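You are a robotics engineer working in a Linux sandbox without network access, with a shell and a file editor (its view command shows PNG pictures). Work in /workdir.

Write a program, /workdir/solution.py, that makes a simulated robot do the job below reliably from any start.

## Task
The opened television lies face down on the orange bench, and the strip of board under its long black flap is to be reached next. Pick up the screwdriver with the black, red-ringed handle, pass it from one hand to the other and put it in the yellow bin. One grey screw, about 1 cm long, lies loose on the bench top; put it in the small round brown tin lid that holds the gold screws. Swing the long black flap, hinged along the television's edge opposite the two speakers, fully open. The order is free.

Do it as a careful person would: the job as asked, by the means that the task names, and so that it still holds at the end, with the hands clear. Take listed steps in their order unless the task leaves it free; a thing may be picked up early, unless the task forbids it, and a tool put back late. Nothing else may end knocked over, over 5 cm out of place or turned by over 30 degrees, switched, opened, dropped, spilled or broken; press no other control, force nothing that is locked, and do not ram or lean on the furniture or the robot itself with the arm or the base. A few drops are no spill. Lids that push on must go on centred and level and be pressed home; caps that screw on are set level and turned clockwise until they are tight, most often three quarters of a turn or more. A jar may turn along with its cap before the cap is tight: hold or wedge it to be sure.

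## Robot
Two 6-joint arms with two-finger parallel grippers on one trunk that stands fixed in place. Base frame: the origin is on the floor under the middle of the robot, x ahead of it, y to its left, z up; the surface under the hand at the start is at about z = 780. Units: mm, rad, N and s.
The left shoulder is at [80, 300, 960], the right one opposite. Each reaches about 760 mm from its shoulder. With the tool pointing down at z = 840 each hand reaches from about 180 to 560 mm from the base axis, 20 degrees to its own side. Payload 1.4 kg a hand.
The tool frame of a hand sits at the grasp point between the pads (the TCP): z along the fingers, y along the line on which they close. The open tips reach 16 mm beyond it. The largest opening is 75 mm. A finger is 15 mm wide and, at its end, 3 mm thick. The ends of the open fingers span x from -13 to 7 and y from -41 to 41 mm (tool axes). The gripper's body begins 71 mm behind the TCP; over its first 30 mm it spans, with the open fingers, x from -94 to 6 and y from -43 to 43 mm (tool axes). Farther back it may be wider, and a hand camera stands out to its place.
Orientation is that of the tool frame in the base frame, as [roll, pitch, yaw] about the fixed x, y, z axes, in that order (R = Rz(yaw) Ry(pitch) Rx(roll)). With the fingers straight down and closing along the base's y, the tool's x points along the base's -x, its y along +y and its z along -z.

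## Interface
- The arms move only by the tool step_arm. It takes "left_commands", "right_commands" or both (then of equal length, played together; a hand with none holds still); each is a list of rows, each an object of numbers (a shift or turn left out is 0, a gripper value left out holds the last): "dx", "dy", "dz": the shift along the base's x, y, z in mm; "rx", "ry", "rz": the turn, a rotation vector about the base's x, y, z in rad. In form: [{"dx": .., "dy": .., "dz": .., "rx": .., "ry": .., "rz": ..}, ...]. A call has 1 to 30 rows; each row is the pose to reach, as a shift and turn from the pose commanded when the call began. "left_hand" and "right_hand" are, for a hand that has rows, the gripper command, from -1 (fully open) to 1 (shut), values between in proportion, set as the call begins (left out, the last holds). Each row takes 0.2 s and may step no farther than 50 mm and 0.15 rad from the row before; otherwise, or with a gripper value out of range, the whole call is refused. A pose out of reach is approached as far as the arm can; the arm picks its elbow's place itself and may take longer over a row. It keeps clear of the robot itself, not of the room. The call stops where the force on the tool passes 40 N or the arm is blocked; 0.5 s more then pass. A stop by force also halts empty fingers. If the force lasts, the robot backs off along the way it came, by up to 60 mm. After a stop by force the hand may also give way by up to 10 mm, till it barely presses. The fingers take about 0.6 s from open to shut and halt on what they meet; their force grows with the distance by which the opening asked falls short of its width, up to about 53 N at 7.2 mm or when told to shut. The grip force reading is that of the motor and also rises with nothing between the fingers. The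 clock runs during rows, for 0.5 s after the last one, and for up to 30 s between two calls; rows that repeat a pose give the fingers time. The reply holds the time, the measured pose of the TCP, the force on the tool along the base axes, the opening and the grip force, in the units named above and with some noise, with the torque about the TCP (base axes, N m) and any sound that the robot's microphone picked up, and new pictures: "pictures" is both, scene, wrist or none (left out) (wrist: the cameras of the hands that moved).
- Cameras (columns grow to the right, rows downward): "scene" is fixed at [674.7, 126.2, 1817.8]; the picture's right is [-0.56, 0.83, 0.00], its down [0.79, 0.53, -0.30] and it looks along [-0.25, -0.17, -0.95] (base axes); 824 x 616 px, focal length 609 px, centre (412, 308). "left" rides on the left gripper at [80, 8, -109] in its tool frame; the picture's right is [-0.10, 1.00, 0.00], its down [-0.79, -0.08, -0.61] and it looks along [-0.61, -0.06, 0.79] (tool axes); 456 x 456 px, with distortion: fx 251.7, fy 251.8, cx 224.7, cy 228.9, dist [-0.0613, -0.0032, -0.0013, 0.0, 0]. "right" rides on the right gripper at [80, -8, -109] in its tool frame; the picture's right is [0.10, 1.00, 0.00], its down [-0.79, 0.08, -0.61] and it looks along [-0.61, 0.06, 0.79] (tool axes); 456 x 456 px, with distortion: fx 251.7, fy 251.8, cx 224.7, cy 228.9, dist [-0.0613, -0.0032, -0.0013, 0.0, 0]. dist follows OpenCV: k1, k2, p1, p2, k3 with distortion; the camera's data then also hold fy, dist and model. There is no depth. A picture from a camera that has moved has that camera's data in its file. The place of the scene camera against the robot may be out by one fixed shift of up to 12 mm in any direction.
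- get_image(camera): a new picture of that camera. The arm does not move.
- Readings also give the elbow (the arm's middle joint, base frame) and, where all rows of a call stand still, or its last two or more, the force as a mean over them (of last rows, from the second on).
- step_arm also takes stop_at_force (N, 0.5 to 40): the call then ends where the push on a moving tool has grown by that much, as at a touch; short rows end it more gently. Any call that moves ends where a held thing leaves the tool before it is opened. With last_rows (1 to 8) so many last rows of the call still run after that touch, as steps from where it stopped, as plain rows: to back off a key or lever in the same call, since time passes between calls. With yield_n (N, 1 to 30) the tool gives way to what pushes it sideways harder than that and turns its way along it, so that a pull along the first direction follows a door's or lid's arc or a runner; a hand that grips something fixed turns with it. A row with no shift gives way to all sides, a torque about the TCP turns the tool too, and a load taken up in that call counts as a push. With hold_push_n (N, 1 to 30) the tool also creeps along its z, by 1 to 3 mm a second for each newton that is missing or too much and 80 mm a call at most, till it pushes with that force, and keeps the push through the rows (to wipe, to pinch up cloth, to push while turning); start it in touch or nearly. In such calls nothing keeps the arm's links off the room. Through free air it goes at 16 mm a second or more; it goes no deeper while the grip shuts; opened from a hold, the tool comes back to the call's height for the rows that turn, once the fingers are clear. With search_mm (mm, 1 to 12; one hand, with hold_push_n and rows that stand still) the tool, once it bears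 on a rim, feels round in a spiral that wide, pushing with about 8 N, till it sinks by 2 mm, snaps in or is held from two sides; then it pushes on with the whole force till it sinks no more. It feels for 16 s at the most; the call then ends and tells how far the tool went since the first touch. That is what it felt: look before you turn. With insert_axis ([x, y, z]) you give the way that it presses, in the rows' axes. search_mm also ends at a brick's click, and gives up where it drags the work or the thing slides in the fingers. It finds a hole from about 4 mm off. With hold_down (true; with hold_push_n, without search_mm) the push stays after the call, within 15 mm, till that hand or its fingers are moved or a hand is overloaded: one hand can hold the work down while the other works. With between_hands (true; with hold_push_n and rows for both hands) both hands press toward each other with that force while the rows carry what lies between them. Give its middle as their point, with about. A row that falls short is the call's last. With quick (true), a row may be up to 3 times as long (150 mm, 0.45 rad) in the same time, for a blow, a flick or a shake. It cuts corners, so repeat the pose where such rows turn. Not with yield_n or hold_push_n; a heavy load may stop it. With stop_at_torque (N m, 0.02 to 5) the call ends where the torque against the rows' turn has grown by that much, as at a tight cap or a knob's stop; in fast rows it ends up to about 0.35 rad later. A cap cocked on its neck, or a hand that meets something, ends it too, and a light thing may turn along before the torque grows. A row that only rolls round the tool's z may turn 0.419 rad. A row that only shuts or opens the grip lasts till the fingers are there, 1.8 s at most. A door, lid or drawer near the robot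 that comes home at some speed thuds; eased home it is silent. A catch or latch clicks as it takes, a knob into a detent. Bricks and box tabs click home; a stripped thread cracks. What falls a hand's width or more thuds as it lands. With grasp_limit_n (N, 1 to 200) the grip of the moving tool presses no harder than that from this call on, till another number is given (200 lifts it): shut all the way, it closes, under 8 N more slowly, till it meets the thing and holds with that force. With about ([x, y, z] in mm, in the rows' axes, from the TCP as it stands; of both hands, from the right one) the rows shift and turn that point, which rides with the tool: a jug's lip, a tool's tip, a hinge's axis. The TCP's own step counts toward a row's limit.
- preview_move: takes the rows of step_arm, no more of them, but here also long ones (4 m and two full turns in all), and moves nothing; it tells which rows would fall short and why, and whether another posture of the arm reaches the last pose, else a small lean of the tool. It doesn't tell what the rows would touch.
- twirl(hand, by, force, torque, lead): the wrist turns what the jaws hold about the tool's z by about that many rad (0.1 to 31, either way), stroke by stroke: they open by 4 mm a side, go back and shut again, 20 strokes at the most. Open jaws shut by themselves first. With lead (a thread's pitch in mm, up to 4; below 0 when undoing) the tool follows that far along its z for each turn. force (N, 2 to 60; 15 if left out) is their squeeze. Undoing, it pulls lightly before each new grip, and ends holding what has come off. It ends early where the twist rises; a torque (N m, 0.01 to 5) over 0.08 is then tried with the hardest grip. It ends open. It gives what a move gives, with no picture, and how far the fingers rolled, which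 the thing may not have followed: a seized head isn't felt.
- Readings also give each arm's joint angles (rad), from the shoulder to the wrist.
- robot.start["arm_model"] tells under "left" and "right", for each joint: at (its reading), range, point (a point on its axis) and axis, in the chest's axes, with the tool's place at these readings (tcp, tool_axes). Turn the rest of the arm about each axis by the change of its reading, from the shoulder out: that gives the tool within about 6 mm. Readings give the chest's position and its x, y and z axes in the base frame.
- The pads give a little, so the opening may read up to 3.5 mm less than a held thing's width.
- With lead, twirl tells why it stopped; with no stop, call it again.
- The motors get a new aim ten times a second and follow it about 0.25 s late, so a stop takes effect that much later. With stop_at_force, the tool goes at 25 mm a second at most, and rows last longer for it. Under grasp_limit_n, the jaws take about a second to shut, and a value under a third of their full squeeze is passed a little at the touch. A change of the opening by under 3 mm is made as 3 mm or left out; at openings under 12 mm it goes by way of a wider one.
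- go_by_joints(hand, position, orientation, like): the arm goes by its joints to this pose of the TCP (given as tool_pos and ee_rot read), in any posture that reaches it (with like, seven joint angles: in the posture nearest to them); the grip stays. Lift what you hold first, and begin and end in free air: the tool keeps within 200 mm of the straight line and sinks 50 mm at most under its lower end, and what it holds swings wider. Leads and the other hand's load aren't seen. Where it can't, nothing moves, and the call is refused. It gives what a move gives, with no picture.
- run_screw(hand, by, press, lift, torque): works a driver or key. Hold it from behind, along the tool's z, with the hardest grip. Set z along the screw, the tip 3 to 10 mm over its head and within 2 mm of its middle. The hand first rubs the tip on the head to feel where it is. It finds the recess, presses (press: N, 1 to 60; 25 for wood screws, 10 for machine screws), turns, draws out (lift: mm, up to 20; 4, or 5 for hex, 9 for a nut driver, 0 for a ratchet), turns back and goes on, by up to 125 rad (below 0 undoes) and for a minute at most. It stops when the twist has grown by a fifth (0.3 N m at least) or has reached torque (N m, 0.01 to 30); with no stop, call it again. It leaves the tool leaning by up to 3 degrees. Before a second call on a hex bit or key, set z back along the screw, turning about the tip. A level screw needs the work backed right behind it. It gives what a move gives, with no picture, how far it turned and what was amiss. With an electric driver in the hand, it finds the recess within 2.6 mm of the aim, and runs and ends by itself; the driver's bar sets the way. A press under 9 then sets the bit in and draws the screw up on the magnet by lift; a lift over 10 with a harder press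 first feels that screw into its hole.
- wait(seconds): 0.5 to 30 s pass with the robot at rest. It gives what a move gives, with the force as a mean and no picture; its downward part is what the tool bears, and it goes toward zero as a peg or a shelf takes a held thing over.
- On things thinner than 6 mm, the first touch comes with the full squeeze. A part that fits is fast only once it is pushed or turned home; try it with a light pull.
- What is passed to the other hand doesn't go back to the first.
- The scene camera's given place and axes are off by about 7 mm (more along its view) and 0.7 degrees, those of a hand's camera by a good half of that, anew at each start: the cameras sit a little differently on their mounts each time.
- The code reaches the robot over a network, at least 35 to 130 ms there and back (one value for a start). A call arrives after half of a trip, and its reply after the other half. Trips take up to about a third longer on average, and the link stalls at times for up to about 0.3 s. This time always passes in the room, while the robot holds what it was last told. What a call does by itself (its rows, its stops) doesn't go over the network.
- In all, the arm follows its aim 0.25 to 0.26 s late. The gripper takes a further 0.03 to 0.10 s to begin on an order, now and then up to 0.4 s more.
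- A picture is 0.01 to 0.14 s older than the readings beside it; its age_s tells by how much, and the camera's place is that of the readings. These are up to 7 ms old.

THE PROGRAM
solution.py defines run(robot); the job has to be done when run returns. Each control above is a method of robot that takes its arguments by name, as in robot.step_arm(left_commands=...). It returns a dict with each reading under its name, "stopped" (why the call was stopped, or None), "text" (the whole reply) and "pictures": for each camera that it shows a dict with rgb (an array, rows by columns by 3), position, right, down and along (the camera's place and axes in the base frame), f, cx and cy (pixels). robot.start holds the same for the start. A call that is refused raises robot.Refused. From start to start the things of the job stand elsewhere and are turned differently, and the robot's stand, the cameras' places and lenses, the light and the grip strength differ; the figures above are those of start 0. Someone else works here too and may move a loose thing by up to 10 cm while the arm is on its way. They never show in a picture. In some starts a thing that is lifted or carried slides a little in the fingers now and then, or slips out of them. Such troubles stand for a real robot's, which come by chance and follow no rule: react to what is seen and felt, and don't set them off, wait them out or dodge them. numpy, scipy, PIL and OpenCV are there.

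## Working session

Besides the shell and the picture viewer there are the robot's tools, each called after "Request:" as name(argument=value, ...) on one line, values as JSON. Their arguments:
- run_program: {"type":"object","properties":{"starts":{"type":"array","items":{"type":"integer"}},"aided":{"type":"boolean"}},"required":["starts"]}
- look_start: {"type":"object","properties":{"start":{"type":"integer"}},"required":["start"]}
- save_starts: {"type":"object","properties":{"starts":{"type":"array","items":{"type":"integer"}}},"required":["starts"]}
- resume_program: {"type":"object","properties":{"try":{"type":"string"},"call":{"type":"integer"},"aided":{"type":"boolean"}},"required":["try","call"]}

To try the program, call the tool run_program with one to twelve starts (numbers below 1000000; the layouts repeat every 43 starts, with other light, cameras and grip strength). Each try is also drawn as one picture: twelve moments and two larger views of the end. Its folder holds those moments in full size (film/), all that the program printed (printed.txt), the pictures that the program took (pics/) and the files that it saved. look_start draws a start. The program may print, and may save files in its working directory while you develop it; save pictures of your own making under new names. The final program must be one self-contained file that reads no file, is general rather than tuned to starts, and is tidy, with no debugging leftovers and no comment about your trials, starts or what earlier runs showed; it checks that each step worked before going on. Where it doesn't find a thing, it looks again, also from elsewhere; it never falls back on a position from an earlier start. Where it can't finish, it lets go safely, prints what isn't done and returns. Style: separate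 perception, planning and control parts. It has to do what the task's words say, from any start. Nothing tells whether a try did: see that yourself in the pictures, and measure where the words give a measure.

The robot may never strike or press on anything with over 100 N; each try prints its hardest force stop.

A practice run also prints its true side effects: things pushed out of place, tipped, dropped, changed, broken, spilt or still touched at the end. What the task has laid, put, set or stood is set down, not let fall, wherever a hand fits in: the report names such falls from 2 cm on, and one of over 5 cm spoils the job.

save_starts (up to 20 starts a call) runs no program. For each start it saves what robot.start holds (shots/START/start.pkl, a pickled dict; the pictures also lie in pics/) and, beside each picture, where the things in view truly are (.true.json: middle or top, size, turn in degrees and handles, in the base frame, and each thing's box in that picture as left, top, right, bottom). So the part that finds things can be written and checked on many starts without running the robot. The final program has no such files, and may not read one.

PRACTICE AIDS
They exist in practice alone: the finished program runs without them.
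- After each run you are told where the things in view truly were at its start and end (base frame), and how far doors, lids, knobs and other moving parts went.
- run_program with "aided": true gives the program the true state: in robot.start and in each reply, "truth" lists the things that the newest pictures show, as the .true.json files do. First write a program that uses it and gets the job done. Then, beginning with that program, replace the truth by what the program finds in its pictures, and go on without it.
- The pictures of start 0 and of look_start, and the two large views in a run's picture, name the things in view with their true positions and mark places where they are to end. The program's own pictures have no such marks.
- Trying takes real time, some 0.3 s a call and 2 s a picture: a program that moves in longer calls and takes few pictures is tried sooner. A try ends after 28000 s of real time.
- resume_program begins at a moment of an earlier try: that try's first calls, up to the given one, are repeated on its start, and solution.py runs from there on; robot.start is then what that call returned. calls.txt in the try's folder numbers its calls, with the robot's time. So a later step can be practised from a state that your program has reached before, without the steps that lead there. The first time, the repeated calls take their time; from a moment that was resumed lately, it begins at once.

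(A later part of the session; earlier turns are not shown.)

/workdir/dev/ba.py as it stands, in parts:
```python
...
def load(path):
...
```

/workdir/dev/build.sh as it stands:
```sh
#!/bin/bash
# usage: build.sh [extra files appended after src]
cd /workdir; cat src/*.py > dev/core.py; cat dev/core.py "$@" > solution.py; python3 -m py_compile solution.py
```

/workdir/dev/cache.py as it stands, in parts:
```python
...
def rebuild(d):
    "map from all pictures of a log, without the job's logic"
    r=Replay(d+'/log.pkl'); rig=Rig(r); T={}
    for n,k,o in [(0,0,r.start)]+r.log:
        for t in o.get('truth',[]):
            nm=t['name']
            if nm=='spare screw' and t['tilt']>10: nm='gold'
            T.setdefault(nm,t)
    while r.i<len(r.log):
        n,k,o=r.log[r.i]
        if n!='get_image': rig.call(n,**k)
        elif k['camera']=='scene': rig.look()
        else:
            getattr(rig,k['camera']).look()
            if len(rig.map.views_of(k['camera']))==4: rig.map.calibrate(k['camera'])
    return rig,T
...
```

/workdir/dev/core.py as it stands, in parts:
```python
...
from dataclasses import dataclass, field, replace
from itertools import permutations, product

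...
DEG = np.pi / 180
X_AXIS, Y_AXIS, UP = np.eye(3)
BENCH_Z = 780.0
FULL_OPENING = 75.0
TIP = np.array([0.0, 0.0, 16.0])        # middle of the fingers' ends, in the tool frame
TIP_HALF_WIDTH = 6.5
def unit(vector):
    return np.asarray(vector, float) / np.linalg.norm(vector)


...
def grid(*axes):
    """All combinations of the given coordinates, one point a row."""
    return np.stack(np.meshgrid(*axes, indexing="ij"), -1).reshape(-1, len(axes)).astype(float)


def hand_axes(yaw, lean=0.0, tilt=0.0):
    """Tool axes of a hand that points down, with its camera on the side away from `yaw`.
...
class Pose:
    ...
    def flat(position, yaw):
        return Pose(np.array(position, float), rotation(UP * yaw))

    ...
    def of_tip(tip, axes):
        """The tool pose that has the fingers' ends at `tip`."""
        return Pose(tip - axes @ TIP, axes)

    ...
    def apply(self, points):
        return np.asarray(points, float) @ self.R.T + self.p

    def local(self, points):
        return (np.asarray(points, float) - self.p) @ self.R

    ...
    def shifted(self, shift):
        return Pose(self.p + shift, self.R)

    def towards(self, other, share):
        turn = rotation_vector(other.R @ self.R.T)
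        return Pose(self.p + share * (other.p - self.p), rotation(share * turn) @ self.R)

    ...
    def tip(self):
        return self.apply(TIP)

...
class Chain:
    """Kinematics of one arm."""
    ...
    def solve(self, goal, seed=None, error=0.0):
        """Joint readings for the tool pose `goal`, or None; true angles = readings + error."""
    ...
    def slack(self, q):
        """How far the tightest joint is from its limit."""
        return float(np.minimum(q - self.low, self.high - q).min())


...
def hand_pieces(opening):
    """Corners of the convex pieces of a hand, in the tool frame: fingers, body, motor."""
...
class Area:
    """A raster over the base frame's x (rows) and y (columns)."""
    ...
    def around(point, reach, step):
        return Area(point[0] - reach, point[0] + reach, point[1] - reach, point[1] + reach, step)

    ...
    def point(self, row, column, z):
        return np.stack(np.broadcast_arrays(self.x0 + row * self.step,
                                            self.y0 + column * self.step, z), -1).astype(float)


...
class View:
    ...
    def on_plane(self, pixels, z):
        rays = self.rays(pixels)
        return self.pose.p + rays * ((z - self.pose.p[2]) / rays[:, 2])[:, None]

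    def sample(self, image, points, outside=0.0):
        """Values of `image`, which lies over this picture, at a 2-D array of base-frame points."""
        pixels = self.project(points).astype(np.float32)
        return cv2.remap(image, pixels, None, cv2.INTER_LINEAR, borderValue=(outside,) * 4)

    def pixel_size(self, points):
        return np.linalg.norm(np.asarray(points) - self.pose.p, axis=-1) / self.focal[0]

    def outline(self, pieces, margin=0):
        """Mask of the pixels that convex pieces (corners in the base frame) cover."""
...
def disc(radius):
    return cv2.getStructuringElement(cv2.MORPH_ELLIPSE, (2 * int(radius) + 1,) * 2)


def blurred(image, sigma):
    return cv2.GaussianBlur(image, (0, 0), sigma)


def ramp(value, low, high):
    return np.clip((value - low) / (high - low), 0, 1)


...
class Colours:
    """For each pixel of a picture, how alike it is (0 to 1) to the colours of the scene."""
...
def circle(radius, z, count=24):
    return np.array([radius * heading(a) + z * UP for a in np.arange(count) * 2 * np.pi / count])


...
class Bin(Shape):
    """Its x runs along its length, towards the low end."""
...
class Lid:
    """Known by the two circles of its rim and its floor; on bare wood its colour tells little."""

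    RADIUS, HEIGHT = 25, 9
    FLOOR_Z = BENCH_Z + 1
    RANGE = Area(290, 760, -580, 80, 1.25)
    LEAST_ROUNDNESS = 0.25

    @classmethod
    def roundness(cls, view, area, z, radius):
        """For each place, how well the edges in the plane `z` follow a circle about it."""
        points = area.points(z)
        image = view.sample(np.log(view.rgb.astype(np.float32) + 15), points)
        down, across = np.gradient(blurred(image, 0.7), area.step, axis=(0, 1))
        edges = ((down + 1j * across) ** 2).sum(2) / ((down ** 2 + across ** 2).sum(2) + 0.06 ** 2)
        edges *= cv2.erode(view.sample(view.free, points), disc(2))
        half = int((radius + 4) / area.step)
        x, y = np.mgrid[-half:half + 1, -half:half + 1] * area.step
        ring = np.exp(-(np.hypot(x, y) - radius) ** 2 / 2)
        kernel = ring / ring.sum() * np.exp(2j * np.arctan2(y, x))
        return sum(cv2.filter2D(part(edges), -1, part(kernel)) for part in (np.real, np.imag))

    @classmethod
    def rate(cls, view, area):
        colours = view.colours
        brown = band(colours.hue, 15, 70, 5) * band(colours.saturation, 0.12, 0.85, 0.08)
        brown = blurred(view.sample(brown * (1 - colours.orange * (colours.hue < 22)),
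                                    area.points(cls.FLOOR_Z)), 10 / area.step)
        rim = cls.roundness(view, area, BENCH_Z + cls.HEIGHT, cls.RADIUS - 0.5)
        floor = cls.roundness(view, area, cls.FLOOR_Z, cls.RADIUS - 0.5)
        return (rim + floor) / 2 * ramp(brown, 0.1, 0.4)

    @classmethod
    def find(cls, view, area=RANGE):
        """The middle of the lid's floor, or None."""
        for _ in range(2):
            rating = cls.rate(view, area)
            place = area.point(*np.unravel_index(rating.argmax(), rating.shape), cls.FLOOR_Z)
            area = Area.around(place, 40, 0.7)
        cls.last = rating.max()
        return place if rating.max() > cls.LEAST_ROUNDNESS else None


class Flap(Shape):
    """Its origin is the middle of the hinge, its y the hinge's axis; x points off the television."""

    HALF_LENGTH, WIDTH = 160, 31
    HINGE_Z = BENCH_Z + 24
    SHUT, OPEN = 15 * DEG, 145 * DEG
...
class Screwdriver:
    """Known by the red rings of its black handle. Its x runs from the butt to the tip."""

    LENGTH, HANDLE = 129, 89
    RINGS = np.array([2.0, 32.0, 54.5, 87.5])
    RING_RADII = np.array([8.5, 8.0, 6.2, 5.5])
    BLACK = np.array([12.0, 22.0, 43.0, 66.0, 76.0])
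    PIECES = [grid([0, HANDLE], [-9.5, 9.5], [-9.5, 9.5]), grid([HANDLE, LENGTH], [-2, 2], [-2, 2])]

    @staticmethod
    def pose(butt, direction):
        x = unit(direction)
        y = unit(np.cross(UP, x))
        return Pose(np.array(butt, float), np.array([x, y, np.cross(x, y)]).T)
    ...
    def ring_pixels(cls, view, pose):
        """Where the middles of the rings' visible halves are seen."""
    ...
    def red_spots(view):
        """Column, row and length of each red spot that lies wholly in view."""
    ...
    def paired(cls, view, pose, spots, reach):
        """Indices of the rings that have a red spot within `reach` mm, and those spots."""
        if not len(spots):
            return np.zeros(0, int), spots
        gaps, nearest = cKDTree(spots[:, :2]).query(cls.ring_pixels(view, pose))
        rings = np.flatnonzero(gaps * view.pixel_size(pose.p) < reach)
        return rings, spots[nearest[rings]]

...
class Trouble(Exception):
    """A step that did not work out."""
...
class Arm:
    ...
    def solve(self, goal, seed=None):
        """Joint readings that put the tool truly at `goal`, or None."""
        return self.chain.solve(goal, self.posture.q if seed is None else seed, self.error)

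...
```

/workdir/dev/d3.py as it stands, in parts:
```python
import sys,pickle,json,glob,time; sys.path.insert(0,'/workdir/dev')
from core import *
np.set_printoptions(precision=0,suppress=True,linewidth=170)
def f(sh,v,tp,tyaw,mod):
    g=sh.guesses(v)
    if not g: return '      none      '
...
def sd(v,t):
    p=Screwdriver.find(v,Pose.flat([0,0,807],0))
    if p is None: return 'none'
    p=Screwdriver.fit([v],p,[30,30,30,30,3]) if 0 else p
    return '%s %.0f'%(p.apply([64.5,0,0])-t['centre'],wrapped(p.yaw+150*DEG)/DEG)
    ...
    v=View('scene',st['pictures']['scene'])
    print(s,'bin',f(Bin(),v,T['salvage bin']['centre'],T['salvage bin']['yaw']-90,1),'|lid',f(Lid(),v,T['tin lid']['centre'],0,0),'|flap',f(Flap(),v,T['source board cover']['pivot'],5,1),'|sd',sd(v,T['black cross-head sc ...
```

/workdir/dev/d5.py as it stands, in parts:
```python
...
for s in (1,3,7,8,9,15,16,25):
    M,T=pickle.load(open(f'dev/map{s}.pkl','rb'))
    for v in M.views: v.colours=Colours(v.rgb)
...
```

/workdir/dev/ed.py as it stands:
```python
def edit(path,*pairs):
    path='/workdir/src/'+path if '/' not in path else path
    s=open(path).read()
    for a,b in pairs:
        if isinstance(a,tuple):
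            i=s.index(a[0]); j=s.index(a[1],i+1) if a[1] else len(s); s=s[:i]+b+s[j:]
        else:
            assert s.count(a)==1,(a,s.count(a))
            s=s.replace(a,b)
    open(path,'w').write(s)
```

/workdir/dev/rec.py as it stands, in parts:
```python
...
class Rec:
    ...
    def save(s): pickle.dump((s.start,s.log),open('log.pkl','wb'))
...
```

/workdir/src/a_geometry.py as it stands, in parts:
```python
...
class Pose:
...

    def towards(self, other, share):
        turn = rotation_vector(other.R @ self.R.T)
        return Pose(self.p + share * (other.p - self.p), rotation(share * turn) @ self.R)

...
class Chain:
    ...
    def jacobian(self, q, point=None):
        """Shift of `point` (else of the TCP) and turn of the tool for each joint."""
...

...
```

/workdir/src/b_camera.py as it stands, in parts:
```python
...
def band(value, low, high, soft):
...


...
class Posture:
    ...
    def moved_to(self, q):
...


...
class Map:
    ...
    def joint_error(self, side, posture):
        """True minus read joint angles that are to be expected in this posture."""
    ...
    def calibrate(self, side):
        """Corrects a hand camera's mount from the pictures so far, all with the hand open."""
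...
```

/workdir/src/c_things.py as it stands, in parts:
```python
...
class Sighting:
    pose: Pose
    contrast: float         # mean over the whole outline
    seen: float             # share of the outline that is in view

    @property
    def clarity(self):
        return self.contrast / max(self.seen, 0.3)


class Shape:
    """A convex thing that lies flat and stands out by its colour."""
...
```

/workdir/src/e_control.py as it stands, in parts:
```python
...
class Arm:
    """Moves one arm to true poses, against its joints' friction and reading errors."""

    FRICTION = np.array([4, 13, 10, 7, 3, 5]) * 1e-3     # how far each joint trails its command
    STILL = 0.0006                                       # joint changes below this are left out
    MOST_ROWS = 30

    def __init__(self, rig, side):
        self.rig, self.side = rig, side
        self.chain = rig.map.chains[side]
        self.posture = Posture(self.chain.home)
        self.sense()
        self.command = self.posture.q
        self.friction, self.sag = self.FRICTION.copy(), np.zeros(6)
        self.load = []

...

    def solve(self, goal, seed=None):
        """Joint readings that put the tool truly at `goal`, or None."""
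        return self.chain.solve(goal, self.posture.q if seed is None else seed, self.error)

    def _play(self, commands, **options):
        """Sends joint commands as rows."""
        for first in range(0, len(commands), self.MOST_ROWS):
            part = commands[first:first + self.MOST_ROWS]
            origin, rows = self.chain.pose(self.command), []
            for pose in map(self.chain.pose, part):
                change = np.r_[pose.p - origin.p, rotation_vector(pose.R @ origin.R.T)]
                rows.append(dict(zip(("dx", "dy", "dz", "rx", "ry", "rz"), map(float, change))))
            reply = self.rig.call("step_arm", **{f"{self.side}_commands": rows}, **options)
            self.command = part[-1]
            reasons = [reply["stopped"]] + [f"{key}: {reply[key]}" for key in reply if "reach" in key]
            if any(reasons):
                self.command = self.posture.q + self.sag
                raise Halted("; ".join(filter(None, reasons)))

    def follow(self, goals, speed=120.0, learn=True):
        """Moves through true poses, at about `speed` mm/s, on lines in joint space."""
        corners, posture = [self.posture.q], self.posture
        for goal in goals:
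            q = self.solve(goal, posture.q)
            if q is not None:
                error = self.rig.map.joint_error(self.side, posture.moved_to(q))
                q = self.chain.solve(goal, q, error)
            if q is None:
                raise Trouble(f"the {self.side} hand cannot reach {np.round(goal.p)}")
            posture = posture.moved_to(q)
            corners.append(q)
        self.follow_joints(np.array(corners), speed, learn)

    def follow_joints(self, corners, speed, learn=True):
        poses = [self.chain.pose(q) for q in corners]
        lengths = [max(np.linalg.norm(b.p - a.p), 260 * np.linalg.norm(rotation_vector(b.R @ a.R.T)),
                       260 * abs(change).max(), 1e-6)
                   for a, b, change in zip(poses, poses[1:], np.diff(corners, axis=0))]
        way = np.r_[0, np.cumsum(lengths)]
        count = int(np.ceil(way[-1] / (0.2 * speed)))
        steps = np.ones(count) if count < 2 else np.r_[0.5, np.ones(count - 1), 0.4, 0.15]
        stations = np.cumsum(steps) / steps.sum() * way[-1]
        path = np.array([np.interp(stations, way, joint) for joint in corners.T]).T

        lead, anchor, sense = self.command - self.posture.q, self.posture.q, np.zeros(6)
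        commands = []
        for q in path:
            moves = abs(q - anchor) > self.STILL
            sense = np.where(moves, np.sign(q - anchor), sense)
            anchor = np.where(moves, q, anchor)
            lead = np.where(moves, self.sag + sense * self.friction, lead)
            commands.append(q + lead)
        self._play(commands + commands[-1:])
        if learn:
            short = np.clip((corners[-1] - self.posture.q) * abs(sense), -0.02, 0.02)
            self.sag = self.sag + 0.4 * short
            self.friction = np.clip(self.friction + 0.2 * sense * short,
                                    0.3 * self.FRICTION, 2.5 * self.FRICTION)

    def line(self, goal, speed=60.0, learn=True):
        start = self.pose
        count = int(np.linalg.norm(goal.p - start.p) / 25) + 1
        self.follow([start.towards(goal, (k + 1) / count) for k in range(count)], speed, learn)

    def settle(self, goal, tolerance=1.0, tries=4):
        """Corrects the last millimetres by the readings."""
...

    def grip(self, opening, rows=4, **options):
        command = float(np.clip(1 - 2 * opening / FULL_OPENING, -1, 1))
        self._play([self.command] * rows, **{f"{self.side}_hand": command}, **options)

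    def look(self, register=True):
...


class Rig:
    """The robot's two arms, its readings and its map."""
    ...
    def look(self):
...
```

```bash
cd /workdir && python3 - <<'E'
import sys; sys.path.insert(0,'dev')
from ed import edit
edit('c_things.py',(('    @classmethod\n    def find(cls, view, plane):',None),'''    @classmethod
    def find(cls, view, height):
        """The pose of the screwdriver if it lies level at about this height, else None.

        Of the two inner rings, the one nearer to the butt is the wider.
        """
        spots = cls.red_spots(view)
        if len(spots) < 3:
            return None
        places = view.on_plane(spots[:, :2], height + 5) - 5 * UP
        dark = ramp(-view.colours.value / view.colours.light, -0.6, -0.4)
        best, least_miss = None, 2.5
        for i, j in permutations(range(len(spots)), 2):
            span = places[j] - places[i]
            spaced = 0.75 < np.linalg.norm(span) / (cls.RINGS[2] - cls.RINGS[1]) < 1.3
            if not (spaced and 0.98 < spots[i, 2] / spots[j, 2] < 1.8):
                continue
            pose = cls.pose(places[i] - unit(span) * cls.RINGS[1], span)
            if len(cls.paired(view, pose, spots, 11)[0]) < 3:
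                continue
            pose = cls.fit([view], pose, [20, 20, 12, 20, 3])
            rings, seen = cls.paired(view, pose, spots, 11)
            black = view.sample(dark, pose.apply(np.outer(cls.BLACK, X_AXIS))[None], 1.0).mean()
            if len(rings) < 3 or black < 0.7:
                continue
            miss = np.linalg.norm(cls.ring_pixels(view, pose)[rings] - seen[:, :2], axis=1).mean()
            if miss < least_miss:
                best, least_miss = pose, miss
        return best

    @classmethod
    def fit(cls, views, guess, slack):
        """Refines a pose by the rings that the views show.

        `slack` is how far it may be off: along the guess's three axes, and by how much the
        handle's two ends may differ along its y and z.
        """
        pairs = [(view, *cls.paired(view, guess, cls.red_spots(view), 11)) for view in views]

        def pose(x):
            half = np.r_[cls.HANDLE, x[3:]] / 2
            middle = x[:3] + X_AXIS * cls.HANDLE / 2
            return cls.pose(guess.apply(middle - half), guess.R @ half)

        def misses(x):
            return np.concatenate([(cls.ring_pixels(view, pose(x))[rings] - spots[:, :2]).ravel()
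                                   for view, rings, spots in pairs] + [x / slack])

        return pose(optimize.least_squares(misses, np.zeros(5), loss="soft_l1").x)


@dataclass(frozen=True)
class Speck:
    """A small grey spot on the bench: the screw if it stands proud, else a mark in the paint."""
    place: np.ndarray
    strength: float
    views: int


class Screw:
    SIZE = 2.1                  # scale of the spot that its head makes
    HEIGHTS = BENCH_Z + np.arange(-3, 11.0)

    @classmethod
    def spottiness(cls, view, area, z):
        """Round spots that are greyer, but no lighter, than what is around them."""
        red, _, blue = cv2.split(np.log(view.rgb.astype(np.float32) + 12))
        points = area.points(z)
        grey = blurred(view.sample(blue - 1.8 * red, points), cls.SIZE / area.step)
        (xx, xy), (_, yy) = (np.gradient(slope, area.step) for slope in np.gradient(grey, area.step))
        return cls.SIZE ** 2 * (-(xx + yy) / 2 - np.hypot((xx - yy) / 2, xy))

    @classmethod
    def weight(cls, view, area, z, hiding):
        """How much a view tells about each place: nothing where it is hidden, little from afar."""
        points = area.points(z)
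        free = view.sample(view.free & ~view.outline(hiding, 2), points)
        return cv2.erode(free, disc(5 / area.step)) / view.pixel_size(points) ** 2

    @classmethod
    def specks(cls, views, area, hiding, allowed, count=12):
        """The strongest spots in an area, each at the height at which the views agree on it."""
        z = BENCH_Z + 5
        weights = np.array([cls.weight(view, area, z, hiding) for view in views])
        spots = np.array([cls.spottiness(view, area, z) for view in views])
        mean = (weights * spots).sum(0) / (weights.sum(0) + 0.3)
        peaks = (mean == cv2.dilate(mean, disc(5 / area.step))) & allowed(area.points(z))
        rows, columns = np.nonzero(peaks)
        strongest = np.argsort(-mean[rows, columns])[:count]
        return [cls.examine([view for view, w in zip(views, weights[:, row, column]) if w],
                            area.point(row, column, z))
                for row, column in zip(rows[strongest], columns[strongest]) if mean[row, column] > 0]

    @classmethod
    def examine(cls, views, place):
        area = Area.around(place, 14, 0.5)
        weights = [view.pixel_size(place) ** -2 for view in views]
        stack = np.array([np.average([cls.spottiness(view, area, z) for view in views], 0, weights)
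                          for z in cls.HEIGHTS])[:, 16:-16, 16:-16]
        level, row, column = np.unravel_index(stack.argmax(), stack.shape)
        return Speck(area.point(row + 16, column + 16, cls.HEIGHTS[level]), stack.max(), len(views))
'''),
('np.array([8.5, 8.0, 6.2, 5.5])','np.array([8.0, 7.5, 5.8, 5.3])'))
E
sed -i "s/p=Screwdriver.find(v,Pose.flat(\[0,0,807\],0))/p=Screwdriver.find(v,807)/" dev/d3.py
dev/build.sh; python3 dev/d3.py | sed 's/.*|sd//' | tr '\n' ' '; cat > dev/d2.py <<'E'
import sys,pickle,json,glob,time; sys.path.insert(0,'/workdir/dev')
from core import *
from d3 import sd
np.set_printoptions(precision=0,suppress=True,linewidth=200)
S={6:[459,-211],9:[487,-163],16:[539,-104],25:[420,-12]}
for s in (1,3,7,8,9,15,16,25):
    M,T=pickle.load(open(f'dev/map{s}.pkl','rb'))
    for v in M.views: v.colours=Colours(v.rgb)
    p=Lid.find(M.views[0]); off=p-T['tin lid']['centre']
    print('\n',s,[x for x in (sd(v,T['black cross-head screwdriver']) for v in M.views) if x!='none'])
    c=np.r_[S.get(s,T['spare screw']['centre'][:2] if 'spare screw' in T else 0),0]+off
    b=Bin().find(M.views[0]); fl=Flap().find(M.views[0])
    sc=M.views[0]; bench=np.uint8(cv2.morphologyEx(np.uint8(sc.colours.orange+sc.colours.wood+sc.colours.yellow>.5),cv2.MORPH_CLOSE,disc(4)))
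    def allowed(P):
        return (P[...,0]>M.front+5)&(np.linalg.norm(P[...,:2]-p[:2],axis=-1)>29)&(fl.local(P)[...,1]<-280)&(sc.sample(bench,P)>0)
    t=time.process_time()
    sp=Screw.specks(M.views[:9],Area(300,680,-520,40,1.),[b.apply(Bin.corners)],allowed,7)
    print('  %.1fs'%(time.process_time()-t),' '.join('%s%s z%d s%.0f n%d |'%('*' if np.linalg.norm((k.place-c)[:2])<8 else '',k.place[:2],k.place[2]-780,k.strength*1000,k.views) for k in sp))
E
python3 dev/d2.py
```

```text
 1 ['[10.  8. -2.] 2', '[6. 6. 6.] 1', '[8. 6. 5.] 2', '[7. 3. 7.] 3', '[9. 8. 1.] -3', '[9. 8. 2.] -5']
  1.3s [ 658. -480.] z10 s84 n1 | *[ 438. -230.] z4 s34 n7 | [ 588. -142.] z2 s152 n8 | [ 642. -446.] z-1 s33 n1 | [ 455. -458.] z10 s26 n1 | [ 490. -494.] z6 s12 n2 | [ 469. -254.] z0 s14 n7 |

 3 ['[-6.  0. -1.] 1', '[-8. -2.  4.] 1', '[-7. -1.  4.] 2', '[-7. -0. -0.] -3', '[-7.  1.  2.] -1', '[-7.  0.  2.] 1']
  1.4s [ 557. -146.] z0 s327 n8 | *[ 425. -268.] z7 s88 n5 | [ 521. -100.] z1 s165 n8 | [ 589. -445.] z-1 s72 n3 | [ 422. -295.] z-2 s77 n5 | [ 367. -326.] z10 s41 n4 | [ 364. -352.] z10 s34 n4 |

 7 ['[-6. 10.  0.] 2', '[-8.  7.  5.] 2', '[-7.  8.  4.] 2', '[-7. 10.  1.] -3', '[-7. 11.  3.] 1', '[-7. 10.  3.] 1', '[-6. 10.  0.] -0']
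  1.1s *[ 422. -206.] z8 s46 n6 | [ 432. -448.] z-1 s22 n1 | [ 396. -492.] z5 s12 n2 | [ 385. -288.] z1 s11 n4 | [ 426. -296.] z5 s10 n5 | [ 430. -310.] z-1 s28 n1 | [ 412. -302.] z1 s12 n4 |

 8 ['[14. -3. -2.] 0', '[ 10. -10.   6.] 1', '[11. -5.  5.] -0', '[13. -5.  3.] 0', '[13. -7.  5.] 1', '[13. -2.  3.] -2', '[13. -3.  2.] -1']
  1.1s [ 540. -155.] z1 s239 n7 | *[ 407. -170.] z8 s58 n4 | [ 604. -500.] z-1 s66 n3 | [ 418. -239.] z10 s14 n5 | [ 588. -455.] z-1 s19 n2 | [ 400. -494.] z-3 s14 n1 | [ 376. -488.] z2 s11 n2 |

 9 ['[2. 8. 1.] 1', '[-2.  5.  6.] 2', '[2. 8. 2.] -1', '[-1.  7.  5.] 1', '[-0.  6.  5.] 2', '[2. 8. 1.] 0', '[1. 6. 1.] -4']
  1.2s *[ 492. -156.] z6 s210 n5 | [ 652. -384.] z1 s41 n6 | [ 486. -398.] z8 s17 n1 | [ 490. -484.] z3 s20 n2 | [482. -50.] z1 s12 n4 | [482. -96.] z4 s12 n5 | [462. -72.] z1 s13 n4 |

 15 ['[-7.  2. -0.] -0', '[-10.  -1.   5.] -0', '[-8.  1.  2.] 0', '[-8. -2.  4.] 1', '[-7.  2.  0.] -0', '[-7.  2.  1.] -1']
  0.8s *[ 432. -316.] z6 s235 n6 | [ 415. -371.] z9 s162 n1 | [ 584. -494.] z6 s82 n1 | [ 373. -364.] z-3 s31 n1 | [ 401. -366.] z10 s26 n1 | [ 381. -363.] z-3 s27 n1 | [ 398. -260.] z0 s16 n4 |

 16 ['[13. -3.  0.] -0', '[11. -9.  5.] 0', '[12. -8.  6.] 1', '[13. -3.  1.] -3', '[11. -3.  4.] -0', '[13. -2.  1.] -2']
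  1.1s *[ 549. -110.] z5 s180 n6 | [ 452. -291.] z10 s31 n1 | [ 434. -410.] z1 s27 n4 | [ 676. -486.] z0 s40 n3 | [ 433. -341.] z5 s15 n4 | [ 433. -486.] z3 s13 n4 | [ 433. -472.] z4 s13 n4 |

 25 ['[ 6. -7. -1.] -1', '[  4. -12.   5.] 0', '[  4. -10.   4.] 0', '[ 5. -7. -1.] -3', '[ 5. -7.  2.] -1', '[ 5. -7.  1.] -0']
  1.3s [ 512. -106.] z0 s371 n6 | *[421. -20.] z6 s239 n5 | [478. -60.] z1 s213 n5 | [453.  14.] z0 s202 n5 | [ 536. -404.] z-1 s65 n4 | [588. -96.] z7 s47 n6 | [ 370. -336.] z10 s132 n1 |Traceback (most recent call last):
  File "/workdir/dev/d3.py", line 20, in <module>
    print(s,'bin',f(Bin(),v,T['salvage bin']['centre'],T['salvage bin']['yaw']-90,1),'|lid',f(Lid(),v,T['tin lid']['centre'],0,0),'|flap',f(Flap(),v,T['source board cover']['pivot'],5,1),'|sd',sd(v,T['black cross-head screwdriver']))
                                                                                            ~^^^^^^^^^^^^^^^^^^^^^^^^^^^^^^^^^^^^
  File "/workdir/dev/d3.py", line 5, in f
    g=sh.guesses(v)
      ^^^^^^^^^^
AttributeError: 'Lid' object has no attribute 'guesses'
```

```bash
cd /workdir && cat > src/d_planning.py <<'E'


# =================================================================================================
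# Planning
# =================================================================================================

@dataclass(frozen=True)
class Block:
    """An upright box that reaches down without end; its pose is the middle of its top."""
    pose: Pose
    half_length: float
    half_width: float

    @staticmethod
    def on(frame, x, y, top, half_length, half_width):
        middle = frame.apply([x, y, 0])
        return Block(Pose(np.array([*middle[:2], top]), frame.R), half_length, half_width)

    def distance(self, points):
        local = self.pose.local(points)
        beyond = np.c_[abs(local[:, :2]) - [self.half_length, self.half_width], local[:, 2]]
        return np.linalg.norm(np.maximum(beyond, 0), axis=1) + np.minimum(beyond.max(1), 0)


class Layout:
    """Where the things were last seen, and the room that they take."""

    TELEVISION_TOP = BENCH_Z + 19

    def __init__(self):
        self.flap = self.bin = self.lid = None

    def television(self):
        """Its back, its main board and the row of speakers."""
        if self.flap is None:
            return []
        return [Block.on(self.flap, -172, 0, self.TELEVISION_TOP, 178, 276),
                Block.on(self.flap, -198, -48, BENCH_Z + 46, 90, 96),
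                Block.on(self.flap, -318, 0, BENCH_Z + 40, 20, 185)]

    def bin_walls(self):
        if self.bin is None:
            return []
        length, width, wall = Bin.HALF_LENGTH, Bin.HALF_WIDTH, Bin.WALL / 2
        top = BENCH_Z + Bin.HEIGHT
        return [block for side in (-1, 1)
                for block in (Block.on(self.bin, side * (length - wall), 0, top, wall, width),
                              Block.on(self.bin, 0, side * (width - wall), top, length, wall))]

    def blocks(self, with_lid=True):
        bench = Block(Pose.flat([0, 0, BENCH_Z], 0), np.inf, np.inf)
        blocks = [bench] + self.television() + self.bin_walls()
        if with_lid and self.lid is not None:
            blocks += [Block.on(Pose.flat(self.lid, yaw), 0, 0, BENCH_Z + Lid.HEIGHT,
                                Lid.RADIUS, Lid.RADIUS / 2) for yaw in np.arange(3) * 60 * DEG]
        return blocks

    def in_bin(self, points, margin=0.0):
        local = abs(self.bin.local(points))
        return (local[..., 0] < Bin.HALF_LENGTH + margin) & (local[..., 1] < Bin.HALF_WIDTH + margin)


def spread_over(pieces, spacing=7.0):
    """Points all over convex pieces, their corners among them."""
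    points = []
    for corners in pieces:
        for a, b in combinations(corners, 2):
            points.append(np.linspace(a, b, int(np.linalg.norm(b - a) / spacing) + 2))
    points = np.vstack(pieces + points)
    return points[np.unique(np.round(points / spacing), axis=0, return_index=True)[1]]


class Body:
    """A hand with its camera, its wrist and its load, as points in the tool frame."""

    CAMERA = np.array([80.0, 0, -109])
    FIXED = [grid([70, 104], [-26, 26], [-136, -102]), grid([0, 80], [-12, 12], [-150, -125]),
             np.vstack([circle(65, z, 8) - 44 * X_AXIS for z in (-200, -150)])]
    NEAR_TIP = 35

    def __init__(self, opening, load=()):
        hand, held = spread_over(hand_pieces(opening) + self.FIXED), [np.zeros((0, 3))]
        if load:
            held = [spread_over(list(load))]
        self.points = np.vstack([hand] + held)
        from_tip = np.linalg.norm(self.points - TIP, axis=1)
        self.upper = (from_tip > self.NEAR_TIP + opening / 2) & (np.arange(len(from_tip)) < len(hand))
        self.doubt = 0.03 * from_tip

    def lowest(self, axes):
        """Height of the lowest point over the middle of the fingers' ends."""
        return float(((self.points - TIP) @ axes[2]).min())

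    def clearance(self, pose, blocks, may_land=True):
        """The least gap to the blocks; the fingers and the load may land on those beneath them."""
        points = pose.apply(self.points)
        bottom, gaps = points[:, 2].min(), []
        for block in blocks:
            beneath = may_land and block.pose.p[2] < bottom + 3
            chosen = self.upper if beneath else slice(None)
            gaps.append((block.distance(points[chosen]) - self.doubt[chosen]).min())
        return min(gaps)

    def sight(self, pose, blocks):
        """By how much the camera's line of sight to the fingers' ends passes the blocks."""
        line = pose.apply(np.linspace(TIP, self.CAMERA, 40)[3:])
        return min((block.distance(line).min() for block in blocks), default=np.inf)


def best_pose(arm, options, body, blocks, screens=(), rises=(0, 60), least_gap=2.0):
    """Of (cost, pose) options the cheapest one that is clear, in reach and not behind `screens`."""
    rated = []
    for cost, pose in options:
        gap = body.clearance(pose, blocks)
        if gap > least_gap:
            hidden = body.sight(pose, screens) < 6
            rated.append((cost + max(18 - gap, 0) ** 2 / 40 + 8 * hidden, pose))
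    for _, pose in sorted(rated, key=lambda option: option[0]):
        if all(arm.reaches(pose.shifted(rise * UP)) for rise in rises):
            return pose
    raise Trouble(f"the {arm.side} hand has no clear way to {np.round(options[0][1].tip)}")


def pinch_options(arm, point, opening, depth):
    """Hand poses with `point` between the pads and the fingers' lowest corner `depth` under it."""
    azimuth, options = arm.chain.azimuth(point), []
    corners = grid([-TIP_HALF_WIDTH, TIP_HALF_WIDTH], [-opening / 2, opening / 2], [0])
    for turn, lean, tilt in product(range(-105, 106, 15), range(-20, 41, 10), range(-20, 21, 10)):
        axes = hand_axes(azimuth + turn * DEG, lean * DEG, tilt * DEG)
        height = -depth - (corners @ axes[2]).min()
        behind = axes[:, 2] * height / axes[2, 2]
        cost = (turn / 90) ** 2 + (lean / 20) ** 2 + (tilt / 10) ** 2
        options.append((cost, Pose.of_tip(point + behind, axes)))
    return options


def handle_grasp(screwdriver, station, axes, beyond=6.0):
    """The pose that has the handle between the pads, `station` mm from its butt."""
    return Pose.of_tip(screwdriver.apply(station * X_AXIS) + beyond * axes[:, 2], axes)


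def travel_height(body, start, goal, blocks, least):
    """The lowest height of the fingers' ends, from `least` up, at which the way between is clear."""
    way = [start.towards(goal, share) for share in np.linspace(0, 1, 12)]
    for height in np.arange(least, SAFE_Z, 10):
        poses = (pose.shifted((height - pose.tip[2]) * UP) for pose in way)
        if all(body.clearance(pose, blocks, may_land=False) > 10 for pose in poses):
            return height
    return SAFE_Z
E
python3 - <<'E'
import sys; sys.path.insert(0,'dev')
from ed import edit
edit('a_geometry.py',('from itertools import permutations, product','from itertools import combinations, permutations, product'),
('BENCH_Z = 780.0\n','BENCH_Z = 780.0\nSAFE_Z = BENCH_Z + 105                  # fingertips this high pass over everything\n'))
E
dev/build.sh; cat > dev/d6.py <<'E'
import sys,pickle; sys.path.insert(0,'/workdir/dev')
from core import *
np.set_printoptions(precision=2,suppress=True,linewidth=200)
st=pickle.load(open('shots/0/start.pkl','rb')); C={s:Chain(st,s) for s in('left','right')}
print(C['left'].low,C['left'].high)
def pts(o): return spread_over(hand_pieces(o)+Body.FIXED,2.5)
PL,PL2,PR,PR2=pts(18),pts(36),pts(36),pts(14); print(len(Body(20).points))
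for th in (40,50,60):
  for ll,lr in ((0,0),(0,15),(0,25),(-10,15),(10,25)):
    out=[]
    for c in ([430,-20,860],[530,80,860],[430,80,860],[530,-20,860]):
        S=Screwdriver.pose(np.array(c)+[44,0,0],[-1,0,0])
        L=handle_grasp(S,16,hand_axes(0,ll*DEG,-th*DEG)); R=handle_grasp(S,72,hand_axes(0,lr*DEG,th*DEG))
        q=[C['left'].solve(L),C['right'].solve(R),C['right'].solve(R.shifted(-60*R.R[:,2]))]
        out.append([None if x is None else round(C[s].slack(x),2) for x,s in zip(q,('left','right','right'))])
    g=lambda a,b:cKDTree(L.apply(a)).query(R.apply(b))[0].min()
    print(th,ll,lr,'gap %.1f %.1f'%(g(PL,PR),g(PL2,PR2)),'low %.0f %.0f'%(L.apply(PL)[:,2].min()-860,R.apply(PR)[:,2].min()-860),out)
E
python3 dev/d6.py
```

```text
[-2.53 -1.49  0.45 -1.49  0.08 -2.01] [2.97 2.01 3.   1.49 3.06 2.01]
2783
40 0 0 gap 4.2 2.4 low -12 -18 [[0.77, 0.85, 0.73], [None, None, None], [0.69, 0.93, 0.82], [None, 0.48, 0.37]]
40 0 15 gap 16.9 16.4 low -12 -19 [[0.77, 1.01, 0.97], [None, 0.74, 0.88], [0.69, 1.13, 1.12], [None, 0.97, 0.94]]
40 0 25 gap 26.3 26.0 low -12 -19 [[0.77, 0.83, 0.75], [None, 1.0, 1.17], [0.69, 1.07, 0.96], [None, 1.1, 1.06]]
40 -10 15 gap 21.8 20.8 low -13 -19 [[0.32, 1.01, 0.97], [None, 0.74, 0.88], [0.31, 1.13, 1.12], [None, 0.97, 0.94]]
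40 10 25 gap 19.1 20.5 low -13 -19 [[0.97, 0.83, 0.75], [0.48, 1.0, 1.17], [0.88, 1.07, 0.96], [0.18, 1.1, 1.06]]
50 0 0 gap 15.9 10.7 low -13 -20 [[0.7, 0.69, 0.65], [None, 0.36, 0.44], [0.63, 0.78, 0.74], [None, 0.64, 0.54]]
50 0 15 gap 27.6 23.6 low -13 -21 [[0.7, 0.86, 0.8], [None, 0.92, 0.89], [0.63, 1.02, 0.96], [None, 0.81, 0.76]]
50 0 25 gap 33.8 30.9 low -13 -21 [[0.7, 0.73, 0.62], [None, 1.08, 1.06], [0.63, 0.95, 0.79], [None, 0.95, 0.89]]
50 -10 15 gap 30.2 23.7 low -13 -21 [[0.52, 0.86, 0.8], [None, 0.92, 0.89], [0.38, 1.02, 0.96], [None, 0.81, 0.76]]
50 10 25 gap 28.8 28.5 low -13 -21 [[0.82, 0.73, 0.62], [0.61, 1.08, 1.06], [0.7, 0.95, 0.79], [0.46, 0.95, 0.89]]
60 0 0 gap 20.8 11.5 low -13 -21 [[0.54, 0.52, 0.47], [None, 0.58, 0.53], [0.46, 0.64, 0.58], [None, 0.49, 0.46]]
60 0 15 gap 30.5 24.0 low -13 -21 [[0.54, 0.71, 0.62], [None, 0.81, 0.74], [0.46, 0.9, 0.82], [None, 0.66, 0.59]]
60 0 25 gap 35.5 31.0 low -13 -22 [[0.54, 0.64, 0.51], [None, 0.96, 0.92], [0.46, 0.85, 0.66], [None, 0.81, 0.73]]
60 -10 15 gap 31.1 23.4 low -13 -21 [[0.45, 0.71, 0.62], [None, 0.81, 0.74], [0.41, 0.9, 0.82], [None, 0.66, 0.59]]
60 10 25 gap 33.6 31.5 low -13 -22 [[0.67, 0.64, 0.51], [0.52, 0.96, 0.92], [0.53, 0.85, 0.66], [0.62, 0.81, 0.73]]
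```

```bash
cd /workdir && python3 - <<'E'
import sys; sys.path.insert(0,'dev')
from ed import edit
edit('a_geometry.py',('''    def towards(self''','''    def at_height(self, z):
        """The same pose with the fingers' ends at this height."""
        return self.shifted((z - self.tip[2]) * UP)

    def towards(self'''))
edit('d_planning.py',('''        poses = (pose.shifted((height - pose.tip[2]) * UP) for pose in way)
        if all(body.clearance(pose, blocks, may_land=False) > 10 for pose in poses):''',
'''        if all(body.clearance(pose.at_height(height), blocks, may_land=False) > 10 for pose in way):'''),
('screens=(), rises=(0, 60), least_gap','screens=(), least_gap'),
('all(arm.reaches(pose.shifted(rise * UP)) for rise in rises)','arm.reaches(pose) and arm.reaches(pose.at_height(SAFE_Z))'))
edit('e_control.py',
(('    def solve(self, goal, seed=None):','    def _play'),'''    def solve(self, goal):
        """Joint readings that put the tool truly at `goal`, or None."""
        error = self.error
        q = self.chain.solve(goal, self.posture.q, error)
        return self.chain.solve(goal, self.chain.home, error) if q is None else q

    def reaches(self, goal):
        """Whether `goal` is in reach with room to spare for corrections."""
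        q = self.solve(goal)
        return q is not None and self.chain.slack(q) > 0.12 and q[2] > 0.75

'''),
(('    def follow(self, goals','    def follow_joints'),'''    def move(self, goal, speed=130.0, learn=True):
        """Takes the fingers' ends to `goal` on a straight line, at about `speed` mm/s."""
        first, last, error, tip = self.posture.q, self.solve(goal), self.error, self.pose.tip
        if last is None:
            raise Trouble(f"the {self.side} hand cannot reach {np.round(goal.tip)}")
        count = int(max(np.linalg.norm(goal.tip - tip) / 25, abs(last - first).max() / 0.15)) + 2
        shares, corners, posture = np.linspace(0, 1, count), [first], self.posture
        for share in shares[1:]:
            q = first + share * (last - first)
            pose = Pose.of_tip(tip + share * (goal.tip - tip), self.chain.pose(q + error).R)
            straight = self.chain.solve(pose, q, error)
            corners.append(q if straight is None else straight)
            posture = posture.moved_to(corners[-1])
        change = self.rig.map.joint_error(self.side, posture) - error
        self._follow(corners - np.outer(shares, change), speed, learn)

'''),
('    def follow_joints(self, corners, speed, learn=True):\n','    def _follow(self, corners, speed, learn):\n        """Each joint\'s command leads it by what friction takes; that is learnt from the readings."""\n'),
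(('    def line(self, goal','    def grip('),'''    def settle(self, goal, tolerance=1.5, speed=60.0, tries=3):
        """Moves to `goal` and corrects the last millimetres by the readings."""
        for _ in range(tries):
            if np.linalg.norm(self.pose.tip - goal.tip) < tolerance:
                return
            self.move(goal, speed)

    def nudge(self, shift):
        """Shifts the command as it stands; returns how far the fingers' ends followed."""
        before = self.chain.pose(self.posture.q).tip
        change = np.linalg.solve(self.chain.jacobian(self.posture.q + self.error), np.r_[shift, 0, 0, 0])
        self._play([self.command + change] * 2)
        return self.chain.pose(self.posture.q).tip - before

    def touch_down(self, most):
        """Sinks in small steps till the fingers bear lightly on something, or by `most` mm."""
        start, steps = self.pose.tip[2], []
        while start - self.pose.tip[2] < most and len(steps) < most:
            steps.append(-self.nudge(-self.TOUCH_STEP * UP)[2])
            if len(steps) >= 3 and sum(steps[-2:]) < 0.45 * self.TOUCH_STEP:
                note('touch', np.round(steps, 1), self.pose.tip, self.force)
                return True
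        note('no touch', np.round(steps, 1), self.pose.tip, self.force)
        return False

'''),
('    MOST_ROWS = 30\n','    MOST_ROWS = 30\n    TOUCH_STEP = 2.0\n'))
E
cat > src/f_job.py <<'E'


# =================================================================================================
# The job
# =================================================================================================

def note(*words):
    print(*words)


class Worker:
    """What all steps share: the robot, the known layout, and getting about above it."""

    def __init__(self, rig, layout):
        self.rig, self.layout = rig, layout
        self.left, self.right = rig.arms

    def rise(self, arm, height=SAFE_Z):
        if arm.pose.tip[2] < height - 6:
            arm.move(arm.pose.at_height(height), 90)

    def travel(self, arm, goal, height=SAFE_Z):
        self.rise(arm, height)
        arm.move(goal.at_height(max(height, goal.tip[2])))
        if goal.tip[2] < height:
            arm.move(goal, 90)

    def hover(self, arm, point, turn=0.0, height=SAFE_Z):
        """Takes a picture with the fingers above `point`."""
        tip = np.array([*point[:2], height])
        for lean in range(0, 45, 5):
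            goal = Pose.of_tip(tip, hand_axes(arm.chain.azimuth(tip) + turn * DEG, lean * DEG))
            if arm.reaches(goal):
                break
        self.travel(arm, goal)
        return arm.look()

    def park(self, arm):
        side = 1 if arm is self.left else -1
        self.travel(arm, Pose(np.array([260.0, side * 470, 990]), hand_axes(side * 40 * DEG)))

    def update_bin(self, view):
        pose = Bin().find(view, self.layout.bin)
        if pose is not None:
            self.layout.bin = pose
        return pose is not None

    def update_lid(self, view):
        place = Lid.find(view)
        if place is not None:
            self.layout.lid = place
        return place is not None

    def overview(self):
        view = self.rig.look()
        self.update_bin(view)
        self.update_lid(view)
        return view


class Survey(Worker):
    """Ties both hands' cameras to the map, over parts of the bench that are rich in detail."""

    SPOTS = {"left": [(450, 250, 0), (450, 120, 45), (560, 200, -15), (470, 50, 60)],
             "right": [(490, -40, -10), (420, -20, 15), (520, -120, 25), (430, -100, -35)]}

    def run(self):
        for arm in self.rig.arms:
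            self.park(arm)
        scene = self.rig.look()
        for arm in self.rig.arms:
            for x, y, turn in self.SPOTS[arm.side]:
                self.hover(arm, (x, y), turn, SAFE_Z + 20)
            self.rig.map.calibrate(arm.side)
            if arm is self.left:
                self.park(arm)
        self.layout.flap = Flap().find(scene)
        self.update_bin(scene)
        self.update_lid(scene)
        note('layout', self.layout.flap.p, self.layout.bin.p, self.layout.lid, self.left.error / DEG, self.right.error / DEG)


class ScrewStep(Worker):
    NAME = "the grey screw is not in the tin lid"
    OPENING = 20
    HEIGHT = BENCH_Z + 5

    def __init__(self, rig, layout):
        super().__init__(rig, layout)
        self.arm = self.right

    def on_open_bench(self, points):
        layout = self.layout
        clear = points[..., 0] > self.rig.map.front
        if layout.lid is not None:
            clear &= np.linalg.norm((points - layout.lid)[..., :2], axis=-1) > Lid.RADIUS + 2
        if layout.flap is not None:
            clear &= layout.flap.local(points)[..., 1] < -277
        return clear

    def hiding(self):
        return [] if self.layout.bin is None else [self.layout.bin.apply(Bin.corners)]

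    def search(self):
        front = self.rig.map.front
        spots = [(front + 50, y) for y in (-40, -140, -240, -340)]
        spots += [(front + 160, y) for y in (-340, -240, -140, -40)]
        views = [self.hover(self.arm, spot) for spot in spots]
        views.append(self.overview())
        specks = Screw.specks(views, Area(front, 700, -520, 80, 1.0), self.hiding(), self.on_open_bench)
        specks.sort(key=lambda speck: -speck.merit)
        note('specks', *[f"{s.place.round()} {s.strength:.3f} {s.views} {s.merit:.3f};" for s in specks[:5]])
        return specks[0].place

    def aim(self, place, reach):
        view = self.arm.look()
        seen, strength = Screw.spot(view, place, reach)
        note('aim', self.arm.pose.tip, seen, round(strength, 3), 'n', (view.features.landmarks >= 0).sum())
        return seen

    def pick(self, place):
        arm, layout = self.arm, self.layout
        middle = np.array([*place[:2], BENCH_Z + 4])
        grasp = best_pose(arm, pinch_options(arm, middle, self.OPENING, 4), Body(self.OPENING),
                          layout.blocks(), layout.bin_walls())
        note('grasp', grasp.tip, grasp.R[:, 2], grasp.yaw / DEG)
        arm.grip(self.OPENING)
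        self.travel(arm, grasp.shifted(50 * UP))
        for height, reach in ((20, 8), (7, 5)):
            seen = self.aim(place, reach)
            grasp, place = grasp.shifted(seen - place), seen
            arm.settle(grasp.shifted(height * UP), 2.0)
        arm.touch_down(16)
        seen = self.aim(place, 5)
        note('in tool', arm.pose.local(seen), 'lowest', arm.pose.tip[2] + Body(self.OPENING).lowest(arm.pose.R))
        arm.grip(0, 6)
        note('opening', arm.opening)
        arm.move(arm.pose.shifted(22 * UP), 40, learn=False)
        note('opening', arm.opening)
        arm.look()

    def put(self):
        arm, layout = self.arm, self.layout
        body = Body(14)
        self.overview()
        options = pinch_options(arm, layout.lid + 10 * UP, 14, 4)
        release = best_pose(arm, options, body, layout.blocks(with_lid=False), layout.bin_walls())
        height = travel_height(body, arm.pose, release, layout.blocks(), BENCH_Z + 28)
        note('release', release.tip, release.R[:, 2], release.yaw / DEG, height)
        self.travel(arm, release.at_height(height), height)
        for rise in (12, 0):
            before = layout.lid
            self.update_lid(arm.look())
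            note('lid', layout.lid, Lid.last, arm.opening)
            release = release.shifted(layout.lid - before)
            arm.settle(release.shifted(rise * UP), 1.5)
        arm.look()
        note('at', arm.pose.tip)
        arm.grip(14)
        arm.move(arm.pose.shifted(40 * UP), 50)
        arm.look()

    def run(self):
        self.pick(self.search())
        self.put()
        self.park(self.arm)
E
python3 - <<'E'
import sys; sys.path.insert(0,'/workdir/dev')
from ed import edit
edit('c_things.py',('''    views: int

''','''    views: int

    @property
    def merit(self):
        proud = band(self.place[2] - BENCH_Z, 2.5, 9.5, 1.5)
        return min(self.strength, 0.1) * (0.1 + proud) * ramp(self.views, 0.5, 3)

'''),
('''        free = view.sample(view.free & ~view.outline(hiding, 2), points)
''','''        hidden = view.outline(hiding, 2) | view.yellow_patches | np.uint8(view.colours.teal > 0.5)
        free = view.sample(view.free & ~hidden, points)
'''),
('''    @classmethod
    def examine(''','''    @classmethod
    def spot(cls, view, expected, reach):
        """Place and strength of the strongest spot within `reach` of where the screw is expected."""
        area = Area.around(expected, reach + 9, 0.4)
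        points = area.points(expected[2])
        apart = np.linalg.norm(points - expected, axis=-1)
        spots = cls.spottiness(view, area, expected[2]) * (apart < reach)
        return points[np.unravel_index(spots.argmax(), spots.shape)], float(spots.max())

    @classmethod
    def examine('''))
edit('b_camera.py',('''    @property
    def red(self):''','''    @property
    def teal(self):
        return ramp(abs(self.hue), 150, 165) * ramp(self.saturation, 0.35, 0.55)

    @property
    def red(self):'''))
E
cat > dev/x1.py <<'E'

import sys,time; sys.path.insert(0,'/workdir/dev')
from rec import Rec
np.set_printoptions(precision=1,suppress=True,linewidth=170)
def work(robot):
    rig=Rig(robot); layout=Layout()
    Survey(rig,layout).run(); ScrewStep(rig,layout).run()
def run(robot):
    r=Rec(robot)
    try: work(r)
    finally: r.save()
E
dev/build.sh dev/x1.py && echo ok
```

```text
ok
```

Request:
run_program(starts=[2])

```text
start 2: the program ran to its end; ended at 128 s after 75 calls; force stops 0; side effects: none; picture: runs/009_start2/film.png
truly, at the start (base frame, mm): black cross-head screwdriver middle [437.0, 36.0, 807.0], turned -150.0 degrees; salvage bin middle [486.0, -417.0, 817.0], turned 24.0 degrees; spare screw middle [471.0, -111.0, 784.0], turned -147.0 degrees; tin lid middle [534.0, -254.0, 784.0], turned 63.0 degrees; source board cover middle [638.0, 261.0, 808.0], turned to -0.0 degrees (shut 0.0, open 130.0); speaker lead plug middle [396.0, 285.0, 808.0], turned 170.0 degrees; key lead middle [388.0, 296.0, 802.0]; key lead plug middle [434.0, 289.0, 808.0], turned 169.0 degrees; left speaker lead middle [364.0, 312.0, 806.0]; backlight lead plug middle [455.0, 291.0, 808.0], turned 170.0 degrees; tape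 over the leads middle [445.0, 320.0, 800.0], its own corners [[410.0, 304.0, 799.0], [484.0, 320.0, 799.0], [481.0, 336.0, 799.0], [406.0, 320.0, 799.0]], 100% lying open; board screw middle [387.0, 238.0, 804.0], turned -85.0 degrees; right speaker lead middle [377.0, 232.0, 803.0]; tape on the bracket middle [350.0, 242.0, 801.0], its own corners [[338.0, 281.0, 801.0], [345.0, 201.0, 801.0], [363.0, 203.0, 801.0], [355.0, 283.0, 801.0]], 100% lying open; left speaker middle [327.0, 354.0, 813.0], turned -85.0 degrees; television bezel middle [483.0, 252.0, 789.0], turned -85.0 degrees
truly, at the end (base frame, mm): black cross-head screwdriver middle [437.0, 36.0, 807.0], turned -150.0 degrees; salvage bin middle [486.0, -417.0, 817.0], turned 24.0 degrees; spare screw middle [516.0, -258.0, 788.0], turned 28.0 degrees; tin lid middle [534.0, -254.0, 784.0], turned 63.0 degrees; source board cover middle [638.0, 261.0, 808.0], turned to -0.0 degrees (shut 0.0, open 130.0); left speaker middle [327.0, 354.0, 813.0], turned -85.0 degrees; backlight lead middle [409.0, 417.0, 801.0]; tape on the backlight lead middle [420.0, 450.0, 799.0], its own corners [[388.0, 431.0, 799.0], [456.0, 453.0, 799.0], [451.0, 469.0, 799.0], [383.0, 447.0, 799.0]], 100% lying open; left speaker lead middle [364.0, 312.0, 806.0]; key lead middle [388.0, 296.0, 802.0]; speaker lead plug middle [396.0, 285.0, 808.0], turned 170.0 degrees; tape over the leads middle [445.0, 320.0, 800.0], its own corners [[410.0, 304.0, 799.0], [484.0, 320.0, 799.0], [481.0, 336.0, 799.0], [406.0, 320.0, 799.0]], 100% lying open; tape on the bracket middle [350.0, 242.0, 801.0], its own corners [[338.0, 281.0, 801.0], [345.0, 201.0, 801.0], [363.0, 203.0, 801.0], [355.0, 283.0, 801.0]], 100% lying open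; key lead plug middle [434.0, 289.0, 808.0], turned 169.0 degrees; key and sensor board middle [319.0, 236.0, 795.0], turned -85.0 degrees; backlight lead plug middle [455.0, 291.0, 808.0], turned 170.0 degrees
truly, parts that move: source board cover turns from 0 (shut) to 130 (open) degrees: -0 at the start, -0 to -0 on the way, -0 at the end
layout [651.2 263.8 804. ] [ 482.8 -415.1  780. ] [ 531.1 -252.1  781. ] [-0.2  0.2 -0.   0.8 -0.6  1.5] [ 0.   0.   0.4 -0.3 -0.3 -0.3]
specks [ 468. -109.  785.] 0.260 6 0.110; [ 634. -130.  786.] 0.062 5 0.068; [ 654. -122.  783.] 0.097 2 0.045; [359. -60. 783.] 0.040 4 0.031; [ 625. -140.  783.] 0.036 5 0.028;
grasp [ 468.5 -108.8  781.1] [ 0.2  0.1 -1. ] -154.91164480205913
aim [ 469.5 -108.4  833.5] [ 468.7 -109.6  785. ] 0.315 n 285
aim [ 466.7 -110.1  800.1] [ 468.7 -109.2  785. ] 0.317 n 147
touch [ 0.2  2.5  2.6  1.2 -0.   0.1] [ 470.6 -108.5  781. ] [1.1 0.1 4.3]
aim [ 470.5 -108.5  781.3] [ 469.9 -108.8  785. ] 0.185 n 128
in tool [ 0.1 -0.  12.2] lowest 780.1218996466437
opening 4.4
opening 4.4
release [ 532.2 -251.8  788.1] [ 0.2  0.  -1. ] -174.17635725638138 808.0
lid [ 530.6 -252.6  781. ] 0.61651945 4.4
lid [ 530.6 -252.6  781. ] 0.5652615 4.4
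at [ 531.1 -252.   789. ]
```

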